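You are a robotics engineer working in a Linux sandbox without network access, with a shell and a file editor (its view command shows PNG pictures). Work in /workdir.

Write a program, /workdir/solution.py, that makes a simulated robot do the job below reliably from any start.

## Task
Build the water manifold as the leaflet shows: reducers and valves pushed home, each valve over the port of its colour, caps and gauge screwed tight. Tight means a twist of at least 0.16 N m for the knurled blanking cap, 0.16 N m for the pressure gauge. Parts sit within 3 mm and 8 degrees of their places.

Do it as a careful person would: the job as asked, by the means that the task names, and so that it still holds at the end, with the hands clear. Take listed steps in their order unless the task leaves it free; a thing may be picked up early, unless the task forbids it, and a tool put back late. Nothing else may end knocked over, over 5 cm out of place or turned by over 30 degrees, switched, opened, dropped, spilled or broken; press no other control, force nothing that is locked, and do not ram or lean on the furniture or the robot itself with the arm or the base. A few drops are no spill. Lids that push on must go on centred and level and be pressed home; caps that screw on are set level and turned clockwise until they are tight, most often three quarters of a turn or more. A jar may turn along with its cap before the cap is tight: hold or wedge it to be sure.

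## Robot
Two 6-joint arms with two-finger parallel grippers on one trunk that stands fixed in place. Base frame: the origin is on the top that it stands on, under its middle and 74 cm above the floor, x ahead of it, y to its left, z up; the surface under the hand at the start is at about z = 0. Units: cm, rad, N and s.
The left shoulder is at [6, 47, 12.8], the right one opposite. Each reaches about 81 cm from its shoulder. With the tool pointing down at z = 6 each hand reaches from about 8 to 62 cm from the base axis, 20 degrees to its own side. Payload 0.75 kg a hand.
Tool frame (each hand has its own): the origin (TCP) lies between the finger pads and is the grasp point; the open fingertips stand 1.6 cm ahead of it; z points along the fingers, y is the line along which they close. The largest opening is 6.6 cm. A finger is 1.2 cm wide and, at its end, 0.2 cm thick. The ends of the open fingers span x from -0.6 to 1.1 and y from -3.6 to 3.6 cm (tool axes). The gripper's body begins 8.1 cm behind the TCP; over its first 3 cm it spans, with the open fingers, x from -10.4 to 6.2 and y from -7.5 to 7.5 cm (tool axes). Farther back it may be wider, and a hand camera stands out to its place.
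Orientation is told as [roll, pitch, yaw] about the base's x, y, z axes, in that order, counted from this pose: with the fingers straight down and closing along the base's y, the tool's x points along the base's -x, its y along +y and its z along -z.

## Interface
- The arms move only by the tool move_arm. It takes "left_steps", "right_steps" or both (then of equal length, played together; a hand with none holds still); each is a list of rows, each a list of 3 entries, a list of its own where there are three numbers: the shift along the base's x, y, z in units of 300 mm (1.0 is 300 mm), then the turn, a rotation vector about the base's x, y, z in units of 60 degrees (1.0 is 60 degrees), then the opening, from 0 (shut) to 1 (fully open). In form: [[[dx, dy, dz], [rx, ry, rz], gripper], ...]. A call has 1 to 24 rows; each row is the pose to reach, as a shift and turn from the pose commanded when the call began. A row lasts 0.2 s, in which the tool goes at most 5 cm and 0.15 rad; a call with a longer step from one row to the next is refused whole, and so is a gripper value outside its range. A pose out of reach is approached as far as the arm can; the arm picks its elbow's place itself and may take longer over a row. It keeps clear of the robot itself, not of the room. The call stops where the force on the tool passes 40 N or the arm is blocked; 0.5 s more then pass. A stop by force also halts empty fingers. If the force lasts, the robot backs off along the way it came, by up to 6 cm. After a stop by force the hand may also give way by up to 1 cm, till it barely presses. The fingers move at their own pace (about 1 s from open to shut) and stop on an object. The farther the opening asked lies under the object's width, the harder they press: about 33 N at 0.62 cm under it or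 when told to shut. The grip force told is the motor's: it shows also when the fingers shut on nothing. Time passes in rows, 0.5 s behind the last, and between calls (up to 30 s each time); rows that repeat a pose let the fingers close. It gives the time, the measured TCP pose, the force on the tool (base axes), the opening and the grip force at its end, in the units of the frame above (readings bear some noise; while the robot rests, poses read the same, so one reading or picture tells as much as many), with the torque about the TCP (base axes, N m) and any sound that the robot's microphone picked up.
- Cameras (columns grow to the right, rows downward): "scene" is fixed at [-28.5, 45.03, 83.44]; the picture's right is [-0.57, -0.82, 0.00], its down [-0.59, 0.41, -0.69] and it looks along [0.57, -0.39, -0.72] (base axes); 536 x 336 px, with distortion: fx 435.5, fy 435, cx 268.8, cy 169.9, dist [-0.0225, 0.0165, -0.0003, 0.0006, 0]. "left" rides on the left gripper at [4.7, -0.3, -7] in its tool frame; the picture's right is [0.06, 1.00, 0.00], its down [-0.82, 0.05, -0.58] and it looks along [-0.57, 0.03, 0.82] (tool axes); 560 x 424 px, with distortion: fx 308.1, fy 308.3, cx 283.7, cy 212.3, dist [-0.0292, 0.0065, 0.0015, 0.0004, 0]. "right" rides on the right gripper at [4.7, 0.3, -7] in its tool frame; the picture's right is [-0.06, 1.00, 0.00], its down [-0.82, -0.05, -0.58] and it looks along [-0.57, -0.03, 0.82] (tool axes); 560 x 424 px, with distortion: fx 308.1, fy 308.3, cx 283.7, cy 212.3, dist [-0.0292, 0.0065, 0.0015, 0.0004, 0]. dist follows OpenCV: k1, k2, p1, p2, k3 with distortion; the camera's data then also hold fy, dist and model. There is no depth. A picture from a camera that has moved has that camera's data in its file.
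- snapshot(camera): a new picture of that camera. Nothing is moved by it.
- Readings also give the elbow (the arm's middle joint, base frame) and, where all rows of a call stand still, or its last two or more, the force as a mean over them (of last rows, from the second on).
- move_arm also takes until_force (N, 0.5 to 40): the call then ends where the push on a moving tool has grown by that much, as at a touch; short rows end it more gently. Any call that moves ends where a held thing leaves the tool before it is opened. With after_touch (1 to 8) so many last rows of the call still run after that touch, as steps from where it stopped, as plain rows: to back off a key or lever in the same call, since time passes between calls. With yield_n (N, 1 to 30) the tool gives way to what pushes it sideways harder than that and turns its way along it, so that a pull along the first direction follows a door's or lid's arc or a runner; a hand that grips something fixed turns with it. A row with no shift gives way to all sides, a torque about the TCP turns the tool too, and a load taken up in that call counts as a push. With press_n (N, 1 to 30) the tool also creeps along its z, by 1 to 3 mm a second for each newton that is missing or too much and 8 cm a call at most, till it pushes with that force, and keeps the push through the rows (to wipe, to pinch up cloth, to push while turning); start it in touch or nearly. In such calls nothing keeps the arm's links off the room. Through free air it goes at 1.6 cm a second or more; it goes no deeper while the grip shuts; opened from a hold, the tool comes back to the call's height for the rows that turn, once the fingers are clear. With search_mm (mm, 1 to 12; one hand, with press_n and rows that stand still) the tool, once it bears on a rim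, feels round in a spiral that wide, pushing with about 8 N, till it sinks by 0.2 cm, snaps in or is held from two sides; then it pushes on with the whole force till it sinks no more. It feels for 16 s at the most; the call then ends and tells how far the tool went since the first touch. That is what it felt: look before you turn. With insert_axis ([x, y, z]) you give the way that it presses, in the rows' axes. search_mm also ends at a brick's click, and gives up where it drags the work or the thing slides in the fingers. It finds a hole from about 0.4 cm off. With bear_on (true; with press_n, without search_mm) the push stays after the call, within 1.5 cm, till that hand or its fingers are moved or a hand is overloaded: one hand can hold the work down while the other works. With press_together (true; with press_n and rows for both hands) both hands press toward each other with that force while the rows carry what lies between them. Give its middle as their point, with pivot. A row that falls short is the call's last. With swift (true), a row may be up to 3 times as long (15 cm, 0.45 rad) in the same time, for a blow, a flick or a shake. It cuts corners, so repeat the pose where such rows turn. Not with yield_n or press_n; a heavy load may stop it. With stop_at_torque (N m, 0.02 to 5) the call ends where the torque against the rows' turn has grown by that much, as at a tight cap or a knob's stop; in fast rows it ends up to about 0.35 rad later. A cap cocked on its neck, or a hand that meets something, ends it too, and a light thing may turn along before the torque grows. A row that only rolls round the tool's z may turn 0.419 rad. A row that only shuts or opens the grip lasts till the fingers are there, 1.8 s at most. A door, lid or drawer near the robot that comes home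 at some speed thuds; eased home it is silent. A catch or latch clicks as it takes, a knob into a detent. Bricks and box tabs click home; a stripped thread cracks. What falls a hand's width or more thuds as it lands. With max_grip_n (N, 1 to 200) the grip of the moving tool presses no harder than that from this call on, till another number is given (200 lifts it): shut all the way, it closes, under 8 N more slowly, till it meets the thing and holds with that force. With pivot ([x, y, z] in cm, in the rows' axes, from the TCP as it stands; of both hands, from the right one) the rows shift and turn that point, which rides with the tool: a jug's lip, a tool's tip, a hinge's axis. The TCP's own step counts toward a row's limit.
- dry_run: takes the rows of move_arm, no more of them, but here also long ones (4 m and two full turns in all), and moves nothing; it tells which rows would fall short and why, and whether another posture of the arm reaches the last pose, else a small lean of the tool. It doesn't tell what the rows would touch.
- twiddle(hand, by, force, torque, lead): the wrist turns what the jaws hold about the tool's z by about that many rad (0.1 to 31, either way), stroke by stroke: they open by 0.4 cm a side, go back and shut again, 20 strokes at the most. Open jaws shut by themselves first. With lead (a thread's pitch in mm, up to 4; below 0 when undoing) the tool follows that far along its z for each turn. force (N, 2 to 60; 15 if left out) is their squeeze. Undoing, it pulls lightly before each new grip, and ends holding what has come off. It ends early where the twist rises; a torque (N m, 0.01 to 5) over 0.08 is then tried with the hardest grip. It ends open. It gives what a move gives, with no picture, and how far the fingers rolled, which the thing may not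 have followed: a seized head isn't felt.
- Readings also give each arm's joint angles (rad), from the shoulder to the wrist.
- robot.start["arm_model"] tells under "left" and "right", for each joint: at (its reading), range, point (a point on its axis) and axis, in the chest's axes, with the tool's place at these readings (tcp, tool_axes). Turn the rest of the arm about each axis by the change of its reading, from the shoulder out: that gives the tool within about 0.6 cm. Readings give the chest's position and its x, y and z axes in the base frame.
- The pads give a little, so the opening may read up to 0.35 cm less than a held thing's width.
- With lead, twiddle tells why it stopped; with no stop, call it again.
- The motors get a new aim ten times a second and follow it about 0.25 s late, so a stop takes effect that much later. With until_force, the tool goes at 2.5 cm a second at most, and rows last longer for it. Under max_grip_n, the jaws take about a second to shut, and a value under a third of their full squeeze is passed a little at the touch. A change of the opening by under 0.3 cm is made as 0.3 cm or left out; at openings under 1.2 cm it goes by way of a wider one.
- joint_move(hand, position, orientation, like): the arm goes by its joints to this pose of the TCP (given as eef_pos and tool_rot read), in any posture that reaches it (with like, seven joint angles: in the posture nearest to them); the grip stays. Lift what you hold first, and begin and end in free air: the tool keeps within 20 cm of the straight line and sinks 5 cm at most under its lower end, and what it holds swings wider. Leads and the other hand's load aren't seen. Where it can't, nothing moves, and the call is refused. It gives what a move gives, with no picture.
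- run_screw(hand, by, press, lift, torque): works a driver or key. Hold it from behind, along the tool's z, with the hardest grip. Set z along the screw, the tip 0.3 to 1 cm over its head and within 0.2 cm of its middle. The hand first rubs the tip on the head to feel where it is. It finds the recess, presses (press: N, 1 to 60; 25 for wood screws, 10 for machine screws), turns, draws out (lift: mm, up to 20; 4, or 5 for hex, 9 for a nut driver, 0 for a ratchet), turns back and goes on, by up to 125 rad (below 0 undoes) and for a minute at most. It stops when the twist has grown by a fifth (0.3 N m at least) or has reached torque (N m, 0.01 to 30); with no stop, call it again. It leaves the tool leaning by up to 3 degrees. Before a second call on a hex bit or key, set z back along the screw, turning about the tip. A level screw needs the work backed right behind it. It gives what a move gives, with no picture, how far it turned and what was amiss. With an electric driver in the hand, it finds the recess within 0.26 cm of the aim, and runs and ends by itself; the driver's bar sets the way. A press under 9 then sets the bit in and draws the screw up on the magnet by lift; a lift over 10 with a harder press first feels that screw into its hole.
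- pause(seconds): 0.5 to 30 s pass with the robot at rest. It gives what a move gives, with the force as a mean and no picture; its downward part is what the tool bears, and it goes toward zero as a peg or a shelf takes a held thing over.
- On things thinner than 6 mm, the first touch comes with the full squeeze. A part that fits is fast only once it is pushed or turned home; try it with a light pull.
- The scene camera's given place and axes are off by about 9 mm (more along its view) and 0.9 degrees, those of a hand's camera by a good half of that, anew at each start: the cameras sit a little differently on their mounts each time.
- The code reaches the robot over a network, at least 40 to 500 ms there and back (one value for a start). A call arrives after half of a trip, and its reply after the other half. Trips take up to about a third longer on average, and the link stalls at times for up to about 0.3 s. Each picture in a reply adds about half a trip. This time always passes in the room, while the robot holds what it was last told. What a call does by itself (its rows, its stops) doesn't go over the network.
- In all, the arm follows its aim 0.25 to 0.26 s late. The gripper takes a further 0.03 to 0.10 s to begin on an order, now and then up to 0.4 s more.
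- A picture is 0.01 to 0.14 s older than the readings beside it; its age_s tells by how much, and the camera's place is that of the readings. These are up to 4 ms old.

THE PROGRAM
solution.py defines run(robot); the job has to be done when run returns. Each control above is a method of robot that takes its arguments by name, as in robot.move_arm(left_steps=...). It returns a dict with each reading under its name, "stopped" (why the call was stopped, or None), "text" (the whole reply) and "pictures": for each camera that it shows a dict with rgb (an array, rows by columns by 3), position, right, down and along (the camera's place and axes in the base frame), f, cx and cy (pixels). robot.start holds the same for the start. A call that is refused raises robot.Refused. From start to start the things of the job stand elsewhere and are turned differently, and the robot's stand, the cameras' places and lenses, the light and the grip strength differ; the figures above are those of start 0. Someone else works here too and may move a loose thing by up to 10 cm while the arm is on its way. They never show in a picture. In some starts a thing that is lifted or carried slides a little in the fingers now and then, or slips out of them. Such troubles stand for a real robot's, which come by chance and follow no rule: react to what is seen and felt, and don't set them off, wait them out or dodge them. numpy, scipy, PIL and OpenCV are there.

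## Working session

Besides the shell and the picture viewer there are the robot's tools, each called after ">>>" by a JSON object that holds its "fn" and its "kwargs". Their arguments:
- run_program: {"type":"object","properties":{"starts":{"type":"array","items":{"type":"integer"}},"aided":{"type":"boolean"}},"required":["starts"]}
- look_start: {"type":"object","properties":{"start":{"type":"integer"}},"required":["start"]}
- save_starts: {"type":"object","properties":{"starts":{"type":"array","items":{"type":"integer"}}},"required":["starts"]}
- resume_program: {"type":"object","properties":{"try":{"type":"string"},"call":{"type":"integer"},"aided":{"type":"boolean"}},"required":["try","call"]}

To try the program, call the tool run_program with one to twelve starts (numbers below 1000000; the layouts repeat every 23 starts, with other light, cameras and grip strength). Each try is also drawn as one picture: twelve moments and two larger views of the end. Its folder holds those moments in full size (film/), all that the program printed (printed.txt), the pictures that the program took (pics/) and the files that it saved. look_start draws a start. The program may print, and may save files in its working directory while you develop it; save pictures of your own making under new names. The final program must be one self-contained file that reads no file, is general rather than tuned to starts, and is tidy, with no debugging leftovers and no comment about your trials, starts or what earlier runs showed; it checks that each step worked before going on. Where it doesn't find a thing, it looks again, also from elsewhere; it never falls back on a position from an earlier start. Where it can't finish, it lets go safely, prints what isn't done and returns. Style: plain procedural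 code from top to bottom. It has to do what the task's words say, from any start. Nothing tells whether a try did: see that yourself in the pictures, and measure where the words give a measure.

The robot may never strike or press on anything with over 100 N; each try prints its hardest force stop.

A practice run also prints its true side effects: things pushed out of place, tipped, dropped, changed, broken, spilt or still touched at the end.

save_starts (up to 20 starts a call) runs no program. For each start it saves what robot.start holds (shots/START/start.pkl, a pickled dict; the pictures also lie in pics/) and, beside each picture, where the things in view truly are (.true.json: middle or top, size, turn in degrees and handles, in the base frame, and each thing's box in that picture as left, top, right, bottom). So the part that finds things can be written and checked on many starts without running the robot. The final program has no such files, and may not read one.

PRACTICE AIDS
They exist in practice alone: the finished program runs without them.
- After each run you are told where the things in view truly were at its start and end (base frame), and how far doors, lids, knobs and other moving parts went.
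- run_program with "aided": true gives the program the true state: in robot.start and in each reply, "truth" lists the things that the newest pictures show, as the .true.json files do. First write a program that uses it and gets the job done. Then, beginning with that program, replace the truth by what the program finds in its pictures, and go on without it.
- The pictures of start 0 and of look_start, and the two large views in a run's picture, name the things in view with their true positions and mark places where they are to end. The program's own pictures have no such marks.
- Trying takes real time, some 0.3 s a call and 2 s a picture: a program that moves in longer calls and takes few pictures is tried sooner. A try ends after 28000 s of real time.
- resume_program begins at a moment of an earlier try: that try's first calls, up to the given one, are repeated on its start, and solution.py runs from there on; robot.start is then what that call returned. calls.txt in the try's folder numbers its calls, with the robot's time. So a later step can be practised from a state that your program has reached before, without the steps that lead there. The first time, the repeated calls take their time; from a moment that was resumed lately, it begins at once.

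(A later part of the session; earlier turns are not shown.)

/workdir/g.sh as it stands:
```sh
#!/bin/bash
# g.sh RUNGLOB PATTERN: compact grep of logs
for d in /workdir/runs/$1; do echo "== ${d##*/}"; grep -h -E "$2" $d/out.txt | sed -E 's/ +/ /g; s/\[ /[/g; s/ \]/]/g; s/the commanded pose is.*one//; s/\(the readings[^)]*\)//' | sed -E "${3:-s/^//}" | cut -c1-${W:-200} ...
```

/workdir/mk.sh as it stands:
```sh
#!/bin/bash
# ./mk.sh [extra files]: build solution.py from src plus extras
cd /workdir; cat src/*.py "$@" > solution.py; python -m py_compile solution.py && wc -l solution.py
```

```bash
cd /workdir; awk '/> screw_tight/{c++} c==2' runs/052_start59/out.txt | grep -v locate | sed -E 's/ +/ /g; s/\[ /[/g; s/ \]/]/g' | cut -c1-170 | head -110
```

```text
 389 687.3 > screw_tight left cap[28.8 22.6 15.6]
 390 688.2 strain left 1rows -> True [1] tcp [28.9 22.44 17.7] z [-0. 0.] q5 2.74 F [-2 3 4] tw -0.05 w 3.13 
 391 697.8 roll left 2.750 0.115 stop_at_torque=0.060 -> ok [1] tcp [28.86 22.68 17.61] z [-0.01 0.01] q5 0.00 F [5 -4 9] tw 0.08 w 3.13 
 392 703.3 roll left 2.750 0.115 stop_at_torque=0.060 -> ok [1] tcp [28.97 22.58 17.53] z [-0.01 0.01] q5 -2.74 F [0 2 2] tw 0.04 w 3.13 
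 392 703.3 > take_hold left cap[28.8 22.6 15.6] 2.750
 394 706.2 settle left [28.79 22.63 20.4] 0.800 3 -> 0.266 [1] tcp [28.81 22.49 20.06] z [-0.03 0.03] q5 -2.75 F [-6 6 -5] tw -0.00 w 4.81 
 395 710.0 roll left -5.505 0.400 -> ok [1] tcp [28.88 22.39 20.27] z [-0.03 0.03] q5 2.75 F [-2 2 -3] tw -0.00 w 4.81 
 396 711.1 settle left [28.79 22.57 20.4] 0.350 -> 0.124 [1] tcp [28.79 22.51 20.19] z [-0. 0.] q5 2.75 F [9 -10 4] tw -0.02 w 4.81 
 398 714.1 settle left [28.79 22.57 16.9] -> 0.119 [2] tcp [28.71 22.59 16.73] z [-0. 0.] q5 2.75 F [0 0 4] tw 0.01 w 4.81 
 399 715.5 grip left 3.200 -> True [1] tcp [28.89 22.57 16.64] z [0.01 -0.] q5 2.75 F [1 0 5] tw -0.01 w 3.13 
 400 716.4 strain left 1rows -> True [1] tcp [28.86 22.59 16.64] z [-0. -0.] q5 2.75 F [0 -1 10] tw 0.01 w 3.13 
 401 725.2 roll left 2.750 0.115 stop_at_torque=0.060 -> ok [1] tcp [28.85 22.65 16.52] z [-0.01 -0.] q5 0.01 F [2 -3 12] tw 0.07 w 3.13 
 402 730.7 roll left 2.750 0.115 stop_at_torque=0.060 -> ok [1] tcp [28.93 22.62 16.49] z [-0.01 0.] q5 -2.74 F [1 0 7] tw 0.06 w 3.13 
 402 730.7 > take_hold left cap[28.8 22.6 15.6] 2.750
 405 734.8 settle left [28.84 22.72 20.4] 0.800 3 -> 0.024 [1] tcp [28.83 22.72 20.36] z [-0.02 0.01] q5 -2.74 F [1 0 -7] tw -0.02 w 4.81 
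 406 738.4 roll left -5.494 0.400 -> ok [1] tcp [28.93 22.65 20.73] z [-0.01 0.] q5 2.75 F [6 -5 2] tw 0.04 w 4.81 
 406 738.4 settle left [28.79 22.57 20.4] 0.350 -> 0.248 [0] tcp [28.93 22.65 20.73] z [-0.01 0.] q5 2.75 F [6 -5 2] tw 0.04 w 4.81 
 408 741.4 settle left [28.79 22.57 16.9] -> 0.112 [2] tcp [28.87 22.59 16.95] z [0.01 -0.] q5 2.76 F [3 -1 6] tw -0.00 w 4.81 
 409 742.9 grip left 3.200 -> True [1] tcp [28.88 22.64 16.9] z [0.01 -0.] q5 2.75 F [0 0 5] tw 0.03 w 3.13 
 410 743.9 strain left 1rows -> True [1] tcp [28.84 22.63 16.9] z [0.01 0.] q5 2.76 F [0 0 10] tw -0.05 w 3.13 
 411 753.4 roll left 2.750 0.115 stop_at_torque=0.060 -> ok [1] tcp [28.82 22.58 16.78] z [0. 0.01] q5 0.02 F [2 -2 10] tw 0.03 w 3.13 
 412 759.0 roll left 2.750 0.115 stop_at_torque=0.060 -> ok [1] tcp [28.86 22.61 16.71] z [-0. 0.01] q5 -2.73 F [-1 1 2] tw 0.01 w 3.13 
 412 759.0 > take_hold left cap[28.8 22.6 15.6] 2.750
 415 763.0 settle left [28.89 22.58 20.4] 0.800 3 -> 0.156 [1] tcp [28.77 22.65 20.29] z [-0.01 0.02] q5 -2.74 F [1 0 -8] tw -0.02 w 4.84 
 416 766.6 roll left -5.491 0.400 -> ok [1] tcp [28.73 22.57 20.54] z [-0.01 0.01] q5 2.74 F [2 -2 -2] tw 0.01 w 4.84 
 416 766.6 settle left [28.79 22.57 20.4] 0.350 -> 0.148 [0] tcp [28.73 22.57 20.54] z [-0.01 0.01] q5 2.74 F [2 -2 -2] tw 0.01 w 4.84 
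 417 768.4 settle left [28.79 22.57 16.9] -> 0.119 [1] tcp [28.72 22.6 16.92] z [0. 0.] q5 2.77 F [3 -2 5] tw 0.03 w 4.84 
 418 769.8 grip left 3.200 -> True [1] tcp [28.8 22.68 16.92] z [0. 0.] q5 2.76 F [2 -1 5] tw 0.01 w 3.13 
 419 770.7 strain left 1rows -> True [1] tcp [28.78 22.74 16.86] z [0. 0.01] q5 2.76 F [2 -2 11] tw 0.01 w 3.13 
 420 770.7 reply: stopped in row 19 (left hand): the torque grew by the amount asked; the commanded pose is now the measured one None
 420 778.3 roll left 2.750 0.115 stop_at_torque=0.060 -> STOP:stopped in row 19 (left hand): the torque grew by the amount asked; the commanded pose is [1] tcp [28.93 22.
 421 779.9 strain left 3rows -> True [1] tcp [28.96 22.64 16.81] z [-0. 0.] q5 0.62 F [7 -7 16] tw 0.25 w 3.13 
 426 784.7 steady_twist left -> 0.176 [5] tcp [28.97 22.63 16.78] z [-0. -0.] q5 0.61 F [6 -6 14] tw 0.17 w 3.13 
 427 784.7 LEVER blue left snug true -2 z 13.2 15.6 tilt 1 rel 48.0
 427 784.7 > tighten_cap left cap[28.8 22.6 15.6]
 427 784.7 > wedge_and_twist left cap[28.8 22.6 15.6] 15.000
 427 784.7 > take_hold left cap[28.8 22.6 15.6] 0.600
 430 789.1 settle left [28.88 22.73 20.4] 0.800 3 -> 0.125 [1] tcp [28.8 22.82 20.33] z [-0. 0.] q5 0.61 F [1 -1 -6] tw 0.02 w 4.84 
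 431 790.1 roll left 0.005 0.400 -> ok [1] tcp [28.83 22.78 20.39] z [-0. 0.] q5 0.60 F [2 -2 -5] tw 0.02 w 4.84 
 431 790.1 settle left [28.79 22.57 20.4] 0.350 -> 0.226 [0] tcp [28.83 22.78 20.39] z [-0. 0.] q5 0.60 F [2 -2 -5] tw 0.02 w 4.84 
 433 793.0 settle left [28.79 22.57 16.9] -> 0.055 [2] tcp [28.77 22.53 16.85] z [0. -0.] q5 0.61 F [2 -2 4] tw 0.04 w 4.84 
 434 794.4 grip left 3.200 -> True [1] tcp [28.76 22.6 16.8] z [0. 0.] q5 0.61 F [-1 0 5] tw -0.03 w 3.13 
 435 798.5 strain left 17rows -> True [1] tcp [29.07 22.61 16.79] z [0.01 -0.01] q5 -0.07 F [-12 -11 10] tw 0.27 w 3.13 
 436 799.7 roll left 0.120 0.060 -> ok [1] tcp [29.03 22.65 16.73] z [0. -0.] q5 -0.19 F [-8 -16 13] tw 0.28 w 3.13 
 437 800.8 roll left 0.120 0.060 -> ok [1] tcp [29.03 22.65 16.73] z [0. -0.] q5 -0.30 F [-8 -14 12] tw 0.25 w 3.13 
 438 802.4 strain left 4rows -> True [1] tcp [28.95 22.62 16.72] z [0.03 0.02] q5 -0.32 F [2 -4 10] tw 0.17 w 3.13 
 438 802.4 > withdraw left 4.800 4
 441 806.9 settle left [28.83 22.66 20.66] 1.500 3 -> 0.153 [1] tcp [28.91 22.77 20.76] z [0.02 0.03] q5 -0.33 F [0 0 -7] tw 0.00 w 4.81 
 441 806.9 < wedge_and_twist 0.268
 441 806.9 > wedge_and_twist left cap[28.8 22.6 15.6] -15.000
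 441 806.9 > take_hold left cap[28.8 22.6 15.6] 0.600
 443 809.1 settle left [28.95 22.73 20.4] 0.800 3 -> 0.215 [0] tcp [28.95 22.73 20.83] z [0.03 0.02] q5 -0.33 F [5 -7 3] tw 0.04 w 4.81 
 444 810.5 roll left -0.934 0.400 -> ok [1] tcp [28.95 22.73 20.83] z [0.03 0.02] q5 0.60 F [4 -3 -1] tw -0.03 w 4.81 
 445 811.8 settle left [28.79 22.57 20.4] 0.350 -> 0.072 [1] tcp [28.79 22.62 20.34] z [0.01 -0.] q5 0.60 F [7 -7 5] tw -0.02 w 4.81 
 447 814.7 settle left [28.79 22.57 16.9] -> 0.107 [2] tcp [28.68 22.6 16.9] z [-0. -0.] q5 0.60 F [2 -2 5] tw 0.03 w 4.81 
 448 816.1 grip left 3.200 -> True [1] tcp [28.69 22.62 16.84] z [0. -0.] q5 0.60 F [0 1 5] tw -0.04 w 3.13 
 449 820.5 strain left 17rows -> True [1] tcp [28.4 22.84 16.75] z [-0.01 0.01] q5 -0.05 F [6 17 16] tw 0.47 w 3.07 
 450 821.6 roll left 0.120 0.060 -> ok [1] tcp [28.43 23.05 16.75] z [-0.02 0.01] q5 -0.18 F [2 23 10] tw 0.37 w 3.02 
 451 822.8 roll left 0.120 0.060 -> ok [1] tcp [28.47 23.15 16.8] z [-0.02 0.02] q5 -0.31 F [-1 28 12] tw 0.32 w 2.96 
 452 824.4 strain left 4rows -> True [1] tcp [28.62 23.1 16.75] z [-0.04 -0.02] q5 -0.34 F [-4 10 13] tw 0.16 w 2.93 
 452 824.4 > withdraw left 4.800 4
 455 829.1 settle left [28.74 23.22 20.73] 1.500 3 -> 1.046 [1] tcp [29.02 22.43 21.99] z [-0.03 -0.02] q5 -0.33 F [-5 5 -6] tw 0.01 w 4.84 
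 455 829.1 < wedge_and_twist 0.389
 455 829.1 > lever_error left cap[28.8 22.6 15.6]
 458 833.2 lever_yaw view blue [28.89 22.42 12.92] -> (2.182,0.818) [0] 
 458 833.2 < lever_error -0.949
 458 833.2 LEVER blue left seen -54 true -54 z 13.3 15.6 tilt 2 rel 31.0
 458 833.2 > turn_valve left cap[28.8 22.6 15.6] -0.949
 458 833.2 > take_hold left cap[28.8 22.6 15.6] -0.475
 461 838.9 settle left [28.79 22.57 20.4] 0.350 -> 0.184 [0] tcp [28.93 22.59 20.44] z [-0. 0.01] q5 -0.48 F [7 -8 4] tw -0.03 w 4.81 
 462 840.6 settle left [28.79 22.57 16.9] -> 0.128 [1] tcp [28.79 22.53 17.01] z [0.01 -0.01] q5 -0.47 F [6 -8 3] tw -0.05 w 4.81 
 463 842.0 grip left 3.200 -> True [1] tcp [28.8 22.56 16.93] z [0.01 -0.01] q5 -0.47 F [4 -4 1] tw -0.01 w 3.13 
 464 846.4 strain left 18rows -> True [1] tcp [28.74 22.62 16.9] z [0.01 -0.] q5 0.49 F [-4 3 11] tw 0.02 w 3.13 
 464 846.4 > withdraw left 4.800 4
 467 850.7 settle left [28.73 22.62 20.84] 1.500 3 -> 0.089 [1] tcp [28.72 22.69 20.92] z [0.01 -0.] q5 0.48 F [1 0 -7] tw 0.00 w 4.81 
 467 850.7 > lever_error left cap[28.8 22.6 15.6]
 470 856.4 lever_yaw view blue [28.86 22.56 12.93] -> (3.107,0.863) [0] 
 470 856.4 < lever_error -0.024
 470 856.4 LEVER blue left seen -1 true -1 z 13.2 15.6 tilt 0 rel 31.0
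 470 856.4 < tighten_cap True
 470 856.4 > back_off 
 471 858.2 > let_go 
 472 863.2 end real 1159 pics 60
```

```bash
cd /workdir; ./g.sh '052*' 'LEVER|< wedge|reply:|!!'
```

```text
== 052_start59
 232 435.7 reply: stopped in row 15 (right hand): the torque grew by the amount asked; 
 310 555.8 reply: None snap
 357 634.6 reply: None snap
 420 770.7 reply: stopped in row 19 (left hand): the torque grew by the amount asked; 
 427 784.7 LEVER blue left snug true -2 z 13.2 15.6 tilt 1 rel 48.0
 441 806.9 < wedge_and_twist 0.268
 455 829.1 < wedge_and_twist 0.389
 458 833.2 LEVER blue left seen -54 true -54 z 13.3 15.6 tilt 2 rel 31.0
 470 856.4 LEVER blue left seen -1 true -1 z 13.2 15.6 tilt 0 rel 31.0
== 052_start60
 284 535.6 reply: None snap
 344 636.1 reply: None snap
 416 770.0 reply: stopped in row 20 (left hand): the torque grew by the amount asked; 
 423 781.5 LEVER red left snug true -8 z 13.2 15.6 tilt 1 rel -3.0
 437 801.7 < wedge_and_twist 0.349
 452 822.5 < wedge_and_twist 0.322
 455 826.3 LEVER red left seen -81 true -81 z 13.2 15.6 tilt 2 rel -19.0
 474 856.1 LEVER red left seen -3 true -1 z 13.2 15.6 tilt 1 rel -20.0
== 052_start62
 232 468.8 reply: stopped in row 23 (right hand): the torque grew by the amount asked; 
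 303 582.1 reply: None snap
 345 662.2 reply: None snap
 417 805.0 reply: stopped in row 22 (left hand): the torque grew by the amount asked; 
 424 817.4 LEVER blue left snug true -6 z 13.3 15.6 tilt 2 rel 90.0
 439 840.5 < wedge_and_twist 0.211
 453 862.2 < wedge_and_twist 0.217
 462 873.1 reply: stopped in row 3 (left hand): the torque grew by the amount asked; 
 469 880.3 LEVER blue left snug true -95 z 13.2 15.6 tilt 1 rel 77.0
 486 906.5 < wedge_and_twist 0.321
 501 928.8 < wedge_and_twist 0.159
 504 932.9 LEVER blue left seen 180 true 178 z 13.3 15.6 tilt 2 rel 75.0
 524 971.3 LEVER blue left seen -1 true -1 z 13.2 15.6 tilt 2 rel 74.0
```

```bash
cd /workdir; ./mk.sh; cp solution.py tmp/final_v3.py; grep -n -i -E "truth|pickle|open\(|import " solution.py
```

```text
1887 solution.py
7:import functools
8:import itertools
10:import cv2
11:import numpy as np
12:from scipy.optimize import least_squares
13:from scipy.spatial.transform import Rotation
```

>>> {"fn": "run_program", "kwargs": {"starts": [131,132,133,134,135,136,137,138,139,140,141,142]}}

```text
start 131: the program ran to its end; ended at 2037 s after 1090 calls; force stops 0; side effects: none; picture: runs/053_start131/film.png
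truly, at the start (base frame, cm): copper reducer middle [21.7, 26.9, 1.1], turned 60.0 degrees; blue valve middle [37.3, -7.6, 1.2], turned 41.0 degrees; knurled blanking cap middle [34.7, 30.1, 0.8], turned 2.0 degrees; copper reducer middle [33.8, 44.2, 1.1], turned -7.0 degrees; green valve middle [43.1, -22.0, 1.2], turned 158.0 degrees; knurled blanking cap middle [36.5, 18.6, 0.8], turned -83.0 degrees; copper reducer middle [14.3, 6.4, 1.1], turned -110.0 degrees; yellow valve middle [22.8, -25.5, 1.2], turned 24.0 degrees; knurled blanking cap middle [17.3, -32.8, 0.8], turned -104.0 degrees; copper reducer middle [28.6, 38.0, 1.1], turned -160.0 degrees; red valve middle [-2.0, -11.8, 1.2], turned -20.0 degrees; knurled blanking cap middle [12.4, -9.7, 0.8], turned 85.0 degrees; pressure gauge middle [36.0, 0.2, 1.6], turned -100.0 degrees; sink trap carton middle [63.0, -41.0, 5.0], turned -97.0 degrees
truly, at the end (base frame, cm): copper reducer middle [23.0, -3.0, 8.7], turned -47.0 degrees; blue valve middle [22.3, 18.0, 13.2], turned -89.0 degrees; knurled blanking cap middle [23.0, 11.0, 15.6], turned -173.0 degrees; copper reducer middle [23.0, 4.0, 8.7], turned -102.0 degrees; green valve middle [22.3, 11.0, 13.2], turned -89.0 degrees; knurled blanking cap middle [23.0, 18.0, 15.6], turned -12.0 degrees; copper reducer middle [23.0, 18.0, 8.7], turned -103.0 degrees; yellow valve middle [22.3, 4.0, 13.2], turned -93.0 degrees; knurled blanking cap middle [23.0, -3.0, 15.6], turned 105.0 degrees; copper reducer middle [23.0, 11.0, 8.7], turned -83.0 degrees; red valve middle [22.3, -3.0, 13.2], turned -92.0 degrees; knurled blanking cap middle [23.0, 4.0, 15.6], turned -127.0 degrees; pressure gauge middle [23.0, -10.0, 6.6], turned 98.0 degrees
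the manifold is built

start 132: the program ran to its end; ended at 2045 s after 1150 calls; force stops 1, the hardest at 40 N; side effects: none; picture: runs/053_start132/film.png
truly, at the start (base frame, cm): copper reducer middle [27.8, 35.1, 1.1], turned 9.0 degrees; blue valve middle [9.2, -14.5, 1.2], turned -95.0 degrees; knurled blanking cap middle [16.5, 35.1, 0.8], turned -140.0 degrees; copper reducer middle [41.5, 41.1, 1.1], turned 146.0 degrees; green valve middle [33.2, -16.4, 1.2], turned 92.0 degrees; knurled blanking cap middle [42.7, 18.2, 0.8], turned -126.0 degrees; copper reducer middle [22.3, 42.3, 1.1], turned -160.0 degrees; yellow valve middle [15.8, 0.4, 1.3], turned 12.0 degrees; knurled blanking cap middle [33.2, 1.9, 0.8], turned 165.0 degrees; copper reducer middle [40.3, 12.8, 1.1], turned 175.0 degrees; red valve middle [9.2, -32.0, 1.2], turned 176.0 degrees; knurled blanking cap middle [40.5, -9.9, 0.8], turned -141.0 degrees; pressure gauge middle [30.0, -5.5, 1.6], turned 89.0 degrees; sink trap carton middle [63.0, -41.0, 5.0], turned -97.0 degrees
truly, at the end (base frame, cm): copper reducer middle [23.0, -3.0, 8.7], turned -102.0 degrees; blue valve middle [22.3, 18.0, 13.2], turned -90.0 degrees; knurled blanking cap middle [23.0, 4.0, 15.6], turned 43.0 degrees; copper reducer middle [23.0, 4.0, 8.7], turned -100.0 degrees; green valve middle [22.3, 11.0, 13.2], turned -89.0 degrees; knurled blanking cap middle [23.0, 11.0, 15.6], turned 72.0 degrees; copper reducer middle [23.0, 18.0, 8.7], turned -59.0 degrees; yellow valve middle [22.3, 4.0, 13.2], turned -90.0 degrees; knurled blanking cap middle [23.0, 17.9, 15.6], turned -111.0 degrees; copper reducer middle [23.0, 11.0, 8.7], turned -80.0 degrees; red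 valve middle [22.3, -2.9, 13.2], turned -93.0 degrees; knurled blanking cap middle [23.0, -2.9, 15.6], turned 73.0 degrees; pressure gauge middle [23.0, -10.0, 6.6], turned -45.0 degrees
the manifold is built

start 133: the program ran to its end; ended at 2053 s after 1091 calls; force stops 0; side effects: none; picture: runs/053_start133/film.png
truly, at the start (base frame, cm): copper reducer middle [39.1, 18.4, 1.1], turned -10.0 degrees; blue valve middle [11.2, -17.6, 1.2], turned -171.0 degrees; knurled blanking cap middle [38.9, 30.2, 0.8], turned -73.0 degrees; copper reducer middle [40.6, 10.9, 1.1], turned -61.0 degrees; green valve middle [11.0, -8.0, 1.2], turned 178.0 degrees; knurled blanking cap middle [18.7, 6.9, 0.8], turned -138.0 degrees; copper reducer middle [12.6, 23.6, 1.1], turned 151.0 degrees; yellow valve middle [44.9, -17.8, 1.2], turned 58.0 degrees; knurled blanking cap middle [32.1, -21.4, 0.8], turned 133.0 degrees; copper reducer middle [38.0, 23.5, 1.1], turned 124.0 degrees; red valve middle [21.1, -28.6, 1.2], turned -65.0 degrees; knurled blanking cap middle [20.1, -4.1, 0.8], turned -39.0 degrees; pressure gauge middle [41.9, -33.6, 1.6], turned 50.0 degrees; leaflet middle [59.2, 14.4, 13.3], turned -100.0 degrees
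truly, at the end (base frame, cm): blue valve middle [27.4, 23.0, 13.2], turned -91.0 degrees; knurled blanking cap middle [28.1, 16.0, 15.6], turned 123.0 degrees; green valve middle [27.4, 16.0, 13.2], turned -91.0 degrees; knurled blanking cap middle [28.0, 9.0, 15.6], turned 156.0 degrees; yellow valve middle [27.3, 9.0, 13.2], turned -89.0 degrees; knurled blanking cap middle [28.0, 2.0, 15.6], turned -84.0 degrees; copper reducer middle [28.0, 9.0, 8.7], turned -79.0 degrees; red valve middle [27.3, 2.0, 13.2], turned -92.0 degrees; knurled blanking cap middle [28.1, 23.0, 15.6], turned 73.0 degrees; pressure gauge middle [28.0, -5.0, 6.6], turned -66.0 degrees
the manifold is built

start 134: the program ran to its end; ended at 2185 s after 1174 calls; force stops 0; side effects: none; picture: runs/053_start134/film.png
truly, at the start (base frame, cm): copper reducer middle [43.9, 7.1, 1.1], turned 160.0 degrees; blue valve middle [38.1, -46.9, 1.2], turned 45.0 degrees; knurled blanking cap middle [16.3, 14.3, 0.8], turned -107.0 degrees; copper reducer middle [20.1, 3.6, 1.1], turned -92.0 degrees; green valve middle [15.4, -26.8, 1.2], turned 146.0 degrees; knurled blanking cap middle [45.8, 17.4, 0.8], turned 14.0 degrees; copper reducer middle [18.2, -7.0, 1.1], turned 89.0 degrees; yellow valve middle [43.8, -9.0, 1.2], turned -35.0 degrees; knurled blanking cap middle [42.2, -38.8, 0.8], turned 24.0 degrees; copper reducer middle [11.6, 0.6, 1.1], turned -154.0 degrees; red valve middle [43.9, -18.3, 1.2], turned 94.0 degrees; knurled blanking cap middle [12.8, -10.0, 0.8], turned -157.0 degrees; pressure gauge middle [34.2, -14.3, 1.6], turned 115.0 degrees; leaflet middle [63.3, -1.1, 13.3], turned -89.0 degrees
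truly, at the end (base frame, cm): copper reducer middle [28.0, -8.0, 8.7], turned -102.0 degrees; blue valve middle [27.3, 13.0, 13.2], turned -91.0 degrees; knurled blanking cap middle [28.0, 13.0, 15.6], turned 58.0 degrees; copper reducer middle [28.0, -1.0, 8.7], turned -100.0 degrees; green valve middle [27.3, 6.0, 13.2], turned -90.0 degrees; knurled blanking cap middle [28.0, 5.9, 15.6], turned -135.0 degrees; copper reducer middle [28.0, 6.0, 8.7], turned -101.0 degrees; yellow valve middle [27.3, -1.0, 13.2], turned -91.0 degrees; knurled blanking cap middle [28.0, -1.0, 15.6], turned -100.0 degrees; copper reducer middle [28.0, 13.0, 8.7], turned -102.0 degrees; red valve middle [27.3, -8.0, 13.2], turned -91.0 degrees; knurled blanking cap middle [28.0, -8.0, 15.6], turned 51.0 degrees; pressure gauge middle [28.0, -15.0, 6.6], turned 156.0 degrees
the manifold is built

start 135: the program ran to its end; ended at 2109 s after 1182 calls; force stops 0; side effects: none; picture: runs/053_start135/film.png
truly, at the start (base frame, cm): copper reducer middle [35.1, 8.2, 1.1], turned -105.0 degrees; blue valve middle [44.0, -8.9, 1.2], turned 94.0 degrees; knurled blanking cap middle [38.1, 26.1, 0.8], turned -92.0 degrees; copper reducer middle [23.5, 36.5, 1.1], turned -122.0 degrees; green valve middle [19.1, -9.8, 1.2], turned -131.0 degrees; knurled blanking cap middle [10.4, 4.9, 0.8], turned -30.0 degrees; copper reducer middle [11.2, 31.0, 1.1], turned -58.0 degrees; yellow valve middle [19.2, -28.7, 1.2], turned -81.0 degrees; knurled blanking cap middle [48.4, 4.8, 0.8], turned -48.0 degrees; copper reducer middle [49.9, 32.2, 1.1], turned -180.0 degrees; red valve middle [48.6, -33.0, 1.2], turned 118.0 degrees; knurled blanking cap middle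 [31.8, -38.0, 0.8], turned -159.0 degrees; pressure gauge middle [38.3, -17.4, 1.6], turned -34.0 degrees; sink trap carton middle [68.0, -46.0, 5.0], turned -97.0 degrees
truly, at the end (base frame, cm): copper reducer middle [28.0, -8.0, 8.7], turned -85.0 degrees; blue valve middle [27.3, 13.0, 13.2], turned -90.0 degrees; knurled blanking cap middle [28.0, 6.0, 15.6], turned 111.0 degrees; copper reducer middle [28.0, 13.0, 8.7], turned -80.0 degrees; green valve middle [27.3, 6.0, 13.2], turned -90.0 degrees; knurled blanking cap middle [28.0, -8.0, 15.6], turned 178.0 degrees; copper reducer middle [28.0, -1.0, 8.7], turned -78.0 degrees; yellow valve middle [27.3, -1.0, 13.2], turned -92.0 degrees; knurled blanking cap middle [28.0, 13.0, 15.6], turned 68.0 degrees; copper reducer middle [28.0, 6.0, 8.7], turned -121.0 degrees; red valve middle [27.3, -8.0, 13.2], turned -92.0 degrees; knurled blanking cap middle [28.0, -1.0, 15.6], turned 80.0 degrees; pressure gauge middle [28.0, -15.0, 6.6], turned 169.0 degrees
mishap: the right arm was stopped: stopped in row 3 (right hand): the held thing left the tool; the commanded pose is now the measured one
the manifold is built

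start 136: the program ran to its end; ended at 2446 s after 1320 calls; force stops 0; side effects: none; picture: runs/053_start136/film.png
truly, at the start (base frame, cm): copper reducer middle [51.9, 14.4, 1.1], turned -37.0 degrees; blue valve middle [39.6, 5.0, 1.2], turned -115.0 degrees; knurled blanking cap middle [38.8, 17.4, 0.8], turned 27.0 degrees; copper reducer middle [49.8, 24.8, 1.1], turned 49.0 degrees; green valve middle [41.2, -5.2, 1.2], turned -67.0 degrees; knurled blanking cap middle [41.1, 34.0, 0.8], turned -38.0 degrees; copper reducer middle [29.1, 26.8, 1.1], turned 132.0 degrees; yellow valve middle [41.6, -27.8, 1.2], turned -104.0 degrees; knurled blanking cap middle [15.9, -32.8, 0.8], turned -36.0 degrees; copper reducer middle [40.3, 39.3, 1.1], turned 168.0 degrees; red valve middle [49.2, -29.9, 1.2], turned -9.0 degrees; knurled blanking cap middle [18.5, -17.6, 0.8], turned -75.0 degrees; pressure gauge middle [8.8, -16.4, 1.6], turned -80.0 degrees; sink trap carton middle [68.0, -46.0, 5.0], turned -97.0 degrees; leaflet middle [64.2, -12.0, 13.3], turned -90.0 degrees
truly, at the end (base frame, cm): copper reducer middle [28.0, -8.0, 8.7], turned -79.0 degrees; blue valve middle [27.3, 13.0, 13.2], turned -90.0 degrees; knurled blanking cap middle [28.0, 6.0, 15.6], turned -130.0 degrees; copper reducer middle [28.0, -1.0, 8.7], turned -108.0 degrees; green valve middle [27.3, 6.0, 13.2], turned -90.0 degrees; knurled blanking cap middle [27.9, 12.9, 15.6], turned 50.0 degrees; copper reducer middle [28.0, 13.0, 8.7], turned -101.0 degrees; yellow valve middle [27.3, -1.0, 13.2], turned -92.0 degrees; knurled blanking cap middle [28.0, -1.0, 15.6], turned 140.0 degrees; copper reducer middle [28.0, 6.0, 8.7], turned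 -79.0 degrees; red valve middle [27.3, -8.0, 13.2], turned -91.0 degrees; knurled blanking cap middle [28.0, -8.0, 15.6], turned 142.0 degrees; pressure gauge middle [28.0, -15.0, 6.6], turned 93.0 degrees
mishap: the left arm was stopped: stopped in row 5 (left hand): the held thing left the tool; the commanded pose is now the measured one
the manifold is built

start 137: the program ran to its end; ended at 1939 s after 1057 calls; force stops 0; side effects: none; picture: runs/053_start137/film.png
truly, at the start (base frame, cm): copper reducer middle [34.6, 31.1, 1.1], turned -98.0 degrees; blue valve middle [15.6, -7.9, 1.3], turned -17.0 degrees; knurled blanking cap middle [12.6, 0.0, 0.8], turned 64.0 degrees; copper reducer middle [19.4, 33.2, 1.1], turned -45.0 degrees; green valve middle [8.9, -30.1, 1.2], turned -120.0 degrees; knurled blanking cap middle [5.7, 12.5, 0.8], turned 58.0 degrees; copper reducer middle [13.1, 7.9, 1.1], turned -92.0 degrees; yellow valve middle [32.9, -48.2, 1.2], turned -23.0 degrees; knurled blanking cap middle [43.2, -5.0, 0.8], turned -175.0 degrees; copper reducer middle [32.6, 2.8, 1.1], turned 102.0 degrees; red valve middle [7.2, -12.6, 1.2], turned 144.0 degrees; knurled blanking cap middle [23.4, -37.1, 0.8], turned 30.0 degrees; pressure gauge middle [38.5, 12.7, 1.6], turned 11.0 degrees; sink trap carton middle [63.0, -51.0, 5.0], turned -97.0 degrees
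truly, at the end (base frame, cm): copper reducer middle [23.0, 1.0, 8.7], turned -90.0 degrees; blue valve middle [22.3, 8.0, 13.2], turned -90.0 degrees; knurled blanking cap middle [23.0, 1.0, 15.6], turned -73.0 degrees; copper reducer middle [23.0, -13.0, 8.7], turned -106.0 degrees; green valve middle [22.3, 1.0, 13.2], turned -91.0 degrees; knurled blanking cap middle [23.0, 8.0, 15.6], turned -151.0 degrees; copper reducer middle [23.0, -6.0, 8.7], turned -80.0 degrees; yellow valve middle [22.3, -6.0, 13.2], turned -94.0 degrees; knurled blanking cap middle [23.1, -13.0, 15.6], turned 104.0 degrees; copper reducer middle [23.0, 8.0, 8.7], turned -87.0 degrees; red valve middle [22.4, -13.0, 13.2], turned -92.0 degrees; knurled blanking cap middle [23.0, -6.0, 15.6], turned -103.0 degrees; pressure gauge middle [23.0, -20.0, 6.6], turned -151.0 degrees
the manifold is built

start 138: the program ran to its end; ended at 2383 s after 1252 calls; force stops 0; side effects: none; picture: runs/053_start138/film.png
truly, at the start (base frame, cm): copper reducer middle [10.8, 10.4, 1.1], turned 46.0 degrees; blue valve middle [39.3, 0.8, 1.2], turned 13.0 degrees; copper reducer middle [32.4, 27.4, 1.1], turned -153.0 degrees; green valve middle [2.4, -22.9, 1.2], turned 8.0 degrees; knurled blanking cap middle [21.5, 30.0, 0.8], turned -108.0 degrees; copper reducer middle [49.5, 10.2, 1.1], turned -122.0 degrees; yellow valve middle [48.8, -2.5, 1.2], turned -7.0 degrees; knurled blanking cap middle [41.7, -6.2, 0.8], turned -88.0 degrees; copper reducer middle [44.0, 27.2, 1.1], turned 107.0 degrees; red valve middle [39.0, -46.9, 1.2], turned -20.0 degrees; knurled blanking cap middle [48.2, -13.7, 0.8], turned 163.0 degrees; pressure gauge middle [14.2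, -10.6, 1.6], turned -129.0 degrees; leaflet middle [65.9, 6.6, 13.3], turned -89.0 degrees
truly, at the end (base frame, cm): copper reducer middle [28.0, 13.0, 8.7], turned -101.0 degrees; blue valve middle [27.3, 13.0, 13.2], turned -91.0 degrees; knurled blanking cap middle [28.0, 6.0, 15.6], turned -57.0 degrees; copper reducer middle [28.0, -8.0, 8.7], turned -123.0 degrees; green valve middle [27.3, 6.0, 13.2], turned -89.0 degrees; knurled blanking cap middle [28.0, 13.0, 15.6], turned 8.0 degrees; copper reducer middle [28.0, -1.0, 8.7], turned -104.0 degrees; yellow valve middle [27.3, -1.0, 13.2], turned -92.0 degrees; knurled blanking cap middle [28.0, -8.0, 15.6], turned 145.0 degrees; red valve middle [27.3, -8.0, 13.2], turned -93.0 degrees; knurled blanking cap middle [28.0, -1.0, 15.6], turned -5.0 degrees; pressure gauge middle [28.0, -15.0, 6.6], turned 75.0 degrees
mishap: the right arm was stopped: stopped in row 5 (right hand): the held thing left the tool; the commanded pose is now the measured one
the manifold is built

start 139: the program ran to its end; ended at 2380 s after 1218 calls; force stops 0; side effects: none; picture: runs/053_start139/film.png
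truly, at the start (base frame, cm): copper reducer middle [34.7, 35.2, 1.1], turned 30.0 degrees; blue valve middle [42.4, -7.9, 1.2], turned 63.0 degrees; knurled blanking cap middle [32.0, 43.4, 0.8], turned -110.0 degrees; copper reducer middle [4.2, 20.3, 1.1], turned -97.0 degrees; green valve middle [44.0, -23.6, 1.2], turned 11.0 degrees; knurled blanking cap middle [32.7, 27.9, 0.8], turned -126.0 degrees; copper reducer middle [45.0, 15.0, 1.1], turned -148.0 degrees; yellow valve middle [20.4, -5.5, 1.3], turned -34.0 degrees; knurled blanking cap middle [41.5, 4.1, 0.8], turned 34.0 degrees; copper reducer middle [7.4, 31.3, 1.1], turned -163.0 degrees; red valve middle [42.2, -35.7, 1.2], turned -32.0 degrees; knurled blanking cap middle [18.8, -46.5, 0.8], turned 109.0 degrees; pressure gauge middle [35.1, 18.5, 1.6], turned 22.0 degrees; sink trap carton middle [68.0, -46.0, 5.0], turned -97.0 degrees
truly, at the end (base frame, cm): copper reducer middle [28.0, -1.0, 8.7], turned -82.0 degrees; blue valve middle [27.3, 13.0, 13.2], turned -90.0 degrees; knurled blanking cap middle [27.9, 6.0, 15.6], turned 70.0 degrees; copper reducer middle [28.0, -8.0, 8.7], turned -102.0 degrees; green valve middle [27.3, 6.0, 13.2], turned -92.0 degrees; knurled blanking cap middle [28.0, 13.0, 15.6], turned -24.0 degrees; copper reducer middle [28.0, 13.0, 8.7], turned -56.0 degrees; yellow valve middle [27.3, -1.0, 13.2], turned -91.0 degrees; knurled blanking cap middle [28.0, -8.0, 15.6], turned -107.0 degrees; copper reducer middle [28.0, 6.0, 8.7], turned -93.0 degrees; red valve middle [27.3, -8.0, 13.2], turned -90.0 degrees; knurled blanking cap middle [28.0, -1.0, 15.6], turned -11.0 degrees; pressure gauge middle [28.0, -15.0, 6.6], turned -166.0 degrees
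the manifold is built

start 140: the program ran to its end; ended at 2161 s after 1080 calls; force stops 0; side effects: none; picture: runs/053_start140/film.png
truly, at the start (base frame, cm): copper reducer middle [10.6, 14.4, 1.1], turned -109.0 degrees; blue valve middle [37.5, 1.8, 1.2], turned -166.0 degrees; knurled blanking cap middle [27.0, 38.8, 0.8], turned -135.0 degrees; copper reducer middle [20.5, 30.1, 1.1], turned 107.0 degrees; green valve middle [36.3, -27.9, 1.2], turned -149.0 degrees; knurled blanking cap middle [38.3, 19.5, 0.8], turned -105.0 degrees; copper reducer middle [38.7, 27.4, 1.1], turned 124.0 degrees; yellow valve middle [15.3, 3.0, 1.2], turned -126.0 degrees; knurled blanking cap middle [30.7, -42.1, 0.8], turned 65.0 degrees; copper reducer middle [45.8, 36.1, 1.1], turned -169.0 degrees; red valve middle [46.4, -15.9, 1.2], turned -77.0 degrees; knurled blanking cap middle [25.4, -30.0, 0.8], turned 51.0 degrees; pressure gauge middle [8.1, -11.4, 1.6], turned 74.0 degrees; sink trap carton middle [68.0, -46.0, 5.0], turned -97.0 degrees
truly, at the end (base frame, cm): copper reducer middle [28.0, -1.0, 8.7], turned -78.0 degrees; blue valve middle [27.3, 13.0, 13.2], turned -90.0 degrees; knurled blanking cap middle [28.0, 13.0, 15.6], turned -33.0 degrees; copper reducer middle [28.0, -8.0, 8.7], turned -91.0 degrees; green valve middle [27.3, 6.0, 13.2], turned -91.0 degrees; knurled blanking cap middle [27.9, 6.0, 15.6], turned 99.0 degrees; copper reducer middle [28.0, 6.0, 8.7], turned -58.0 degrees; yellow valve middle [27.4, -1.0, 13.2], turned -93.0 degrees; knurled blanking cap middle [28.0, -8.0, 15.6], turned -9.0 degrees; copper reducer middle [28.0, 13.0, 8.7], turned -56.0 degrees; red valve middle [27.3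, -8.0, 13.2], turned -91.0 degrees; knurled blanking cap middle [28.1, -1.1, 15.6], turned -104.0 degrees; pressure gauge middle [28.0, -15.0, 6.6], turned -29.0 degrees
the manifold is built

start 141: the program ran to its end; ended at 2131 s after 1210 calls; force stops 0; side effects: none; picture: runs/053_start141/film.png
truly, at the start (base frame, cm): copper reducer middle [16.2, -7.2, 1.1], turned -150.0 degrees; blue valve middle [48.4, -2.3, 1.2], turned 117.0 degrees; knurled blanking cap middle [44.1, 4.8, 0.8], turned -142.0 degrees; copper reducer middle [31.3, 23.0, 1.1], turned -25.0 degrees; green valve middle [20.7, 3.0, 1.3], turned -11.0 degrees; knurled blanking cap middle [32.5, 32.5, 0.8], turned 168.0 degrees; copper reducer middle [39.3, -4.6, 1.1], turned 134.0 degrees; yellow valve middle [48.3, -39.6, 1.2], turned 51.0 degrees; knurled blanking cap middle [21.4, -31.6, 0.8], turned -22.0 degrees; copper reducer middle [34.6, 13.4, 1.1], turned 99.0 degrees; red valve middle [6.1, -27.3, 1.2], turned 98.0 degrees; knurled blanking cap middle [30.6, -34.0, 0.8], turned 140.0 degrees; pressure gauge middle [58.4, -28.7, 1.6], turned -62.0 degrees; leaflet middle [65.7, 0.0, 13.3], turned -93.0 degrees
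truly, at the end (base frame, cm): blue valve middle [27.3, 13.0, 13.2], turned -93.0 degrees; knurled blanking cap middle [28.1, 6.0, 15.6], turned 64.0 degrees; copper reducer middle [28.0, -1.0, 8.7], turned -94.0 degrees; green valve middle [27.4, 6.0, 13.2], turned -89.0 degrees; knurled blanking cap middle [28.0, 13.0, 15.6], turned -88.0 degrees; copper reducer middle [28.0, 13.0, 8.7], turned -103.0 degrees; yellow valve middle [27.4, -1.0, 13.2], turned -94.0 degrees; knurled blanking cap middle [28.0, -8.0, 15.6], turned 130.0 degrees; copper reducer middle [28.0, -8.0, 8.7], turned -102.0 degrees; red valve middle [27.3, -8.0, 13.2], turned -92.0 degrees; knurled blanking cap middle [28.1, -1.0, 15.6], turned 2.0 degrees; pressure gauge middle [28.0, -15.0, 6.6], turned 124.0 degrees
the manifold is built

start 142: the program ran to its end; ended at 2191 s after 1252 calls; force stops 0; side effects: none; picture: runs/053_start142/film.png
truly, at the start (base frame, cm): copper reducer middle [44.9, 37.9, 1.1], turned -170.0 degrees; blue valve middle [36.1, 8.7, 1.2], turned -17.0 degrees; knurled blanking cap middle [28.6, 39.7, 0.8], turned -178.0 degrees; copper reducer middle [19.6, 30.6, 1.1], turned 74.0 degrees; green valve middle [44.3, 4.3, 1.2], turned -119.0 degrees; knurled blanking cap middle [42.2, 22.5, 0.8], turned 159.0 degrees; copper reducer middle [48.0, 49.7, 1.1], turned 89.0 degrees; yellow valve middle [36.7, -22.1, 1.2], turned 17.0 degrees; knurled blanking cap middle [30.9, -34.9, 0.8], turned -97.0 degrees; copper reducer middle [9.9, 27.6, 1.1], turned 177.0 degrees; red valve middle [16.1, 4.8, 1.2], turned -10.0 degrees; knurled blanking cap middle [40.3, -12.5, 0.8], turned 137.0 degrees; pressure gauge middle [20.0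, -12.0, 1.6], turned -11.0 degrees; sink trap carton middle [68.0, -36.0, 5.0], turned -97.0 degrees
truly, at the end (base frame, cm): copper reducer middle [28.0, 16.0, 8.7], turned -81.0 degrees; blue valve middle [27.3, 23.0, 13.2], turned -91.0 degrees; knurled blanking cap middle [28.0, 16.0, 15.6], turned 3.0 degrees; copper reducer middle [28.0, 23.0, 8.7], turned -80.0 degrees; green valve middle [27.3, 16.0, 13.2], turned -90.0 degrees; knurled blanking cap middle [28.0, 23.0, 15.6], turned -116.0 degrees; copper reducer middle [28.0, 9.0, 8.7], turned -103.0 degrees; yellow valve middle [27.3, 9.0, 13.2], turned -88.0 degrees; knurled blanking cap middle [28.0, 9.0, 15.6], turned 84.0 degrees; copper reducer middle [28.0, 2.0, 8.7], turned -76.0 degrees; red valve middle [27.3, 2.0, 13.2], turned -90.0 degrees; knurled blanking cap middle [28.0, 2.0, 15.6], turned -53.0 degrees; pressure gauge middle [28.0, -5.0, 6.6], turned 168.0 degrees
the manifold is built
```

```bash
cd /workdir; ls runs/053_start132; head -5 runs/053_start132/calls.txt | cut -c1-300; grep -n -i -E "force|stop" runs/053_start132/calls.txt | grep -v stop_at_torque | head -20 | cut -c1-300
```

```text
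calls.txt
film
film.png
pics
printed.txt
solution.py
1 1.6 s move_arm
2 3.8 s move_arm
3 4.6 s move_arm
4 6.2 s move_arm
5 6.3 s snapshot
```

View /workdir/runs/053_start132/film.png

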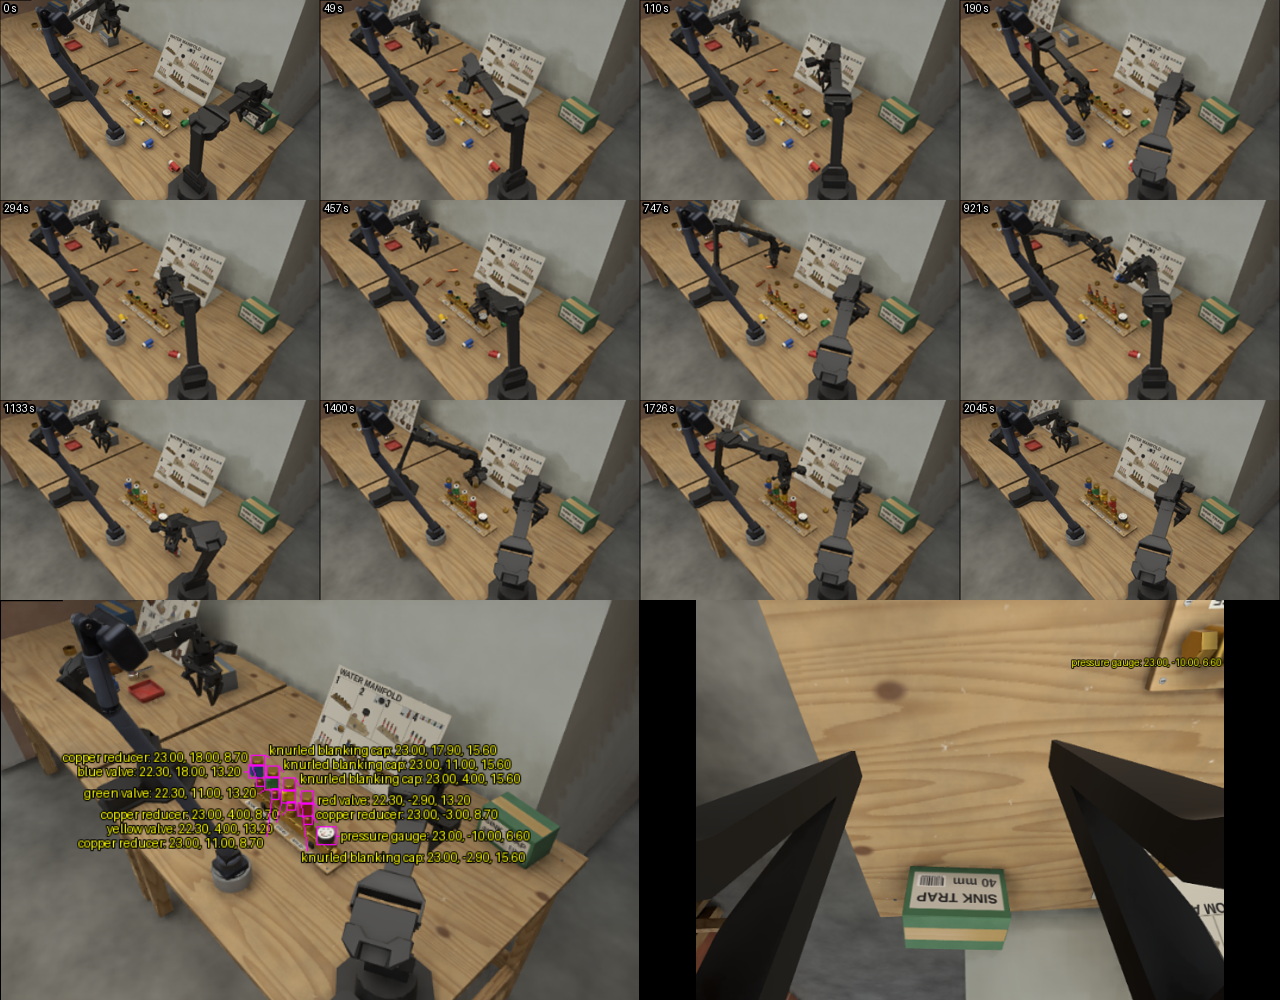

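```bash
cd /workdir; cat runs/053_start132/printed.txt; awk '{print $4}' runs/053_start132/calls.txt | sort | uniq -c; awk 'NF>4' runs/053_start132/calls.txt | head; ls runs/053_start132/pics | wc -l; ls runs/053_start132/pics | head -4; cat runs/053_start132/pics/$(ls runs/053_start132/pics | grep json | sed -n 10p) | cut -c1-700; cat tmp/rp.py | head -50
```

```text
the manifold is built
   1009 move_arm
    141 snapshot
288
000_left.json
000_left.png
000_right.json
000_right.png
{"position": [21.66, 26.52, 36.56], "right": [0.1335, -0.9907, 0.0238], "down": [-0.9325, -0.1175, 0.3417], "along": [-0.3358, -0.0678, -0.9395], "f": 308.1, "cx": 283.7, "cy": 212.3, "fy": 308.3, "dist": [-0.0292, 0.0065, 0.0015, 0.0004, 0], "model": "radial", "age_s": 0.021}
# offline replay of an unaided run's pictures
import sys,json,glob,re,pickle,numpy as np,cv2
src=''.join(open(f).read() for f in sorted(glob.glob('/workdir/src/*.py'))); exec(src,globals())
np.set_printoptions(suppress=True,precision=2,linewidth=200)
CK=pickle.load(open(sorted(glob.glob('/workdir/runs/048_start58/ck/*.pkl'))[0],'rb'))
class Fake:
    start={}
    def snapshot(s,camera): return dict(pictures={camera:s.pic})
def newjob(): return new_job(Fake())
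def files(d): return sorted([f for f in glob.glob(d+'/pics/*_*t.json')],key=lambda f:int(re.search(r'pics/(\d+)_',f).group(1)))
def num(f): return int(re.search(r'pics/(\d+)_',f).group(1))
def load(job,f,width=6.6,raw=False):
    h='left' if '_left' in f else 'right'; j=json.load(open(f)); j={k:(np.array(v) if isinstance(v,list) else v) for k,v in j.items()}
    j['rgb']=cv2.imread(f[:-4]+'png')[:,:,::-1].copy(); job['robot'].pic=j
    u,_,v=np.linalg.svd(np.c_[j['right'],j['down'],j['along']]); seat=CK[h]['seat']; rot=u@v@turn(seat[3:]).T; pos=j['position']-rot@seat[:3]
    job['reply']={h+'_eef_pos':pos,h+'_tool_rot':Rotation.from_matrix(rot@TOOL_DOWN.T).as_euler('xyz'),h+'_grip_width':width}
    return take_picture(job,h) if raw else look(job,h)
def surveyed(d,n=26):
    job=newjob(); fs=[f for f in files(d) if num(f)>0][:n]; vs=[load(job,f,raw=True) for f in fs]
    print('cal',calibrate(job,vs)); take_stock(job,vs[:14]); return job
def stock(job): return ' '.join('%s(%.1f,%.1f)%.2f'%(p['name'][:3],*p['pose'][0][:2],p.get('score',0)) for p in job['parts'])
```

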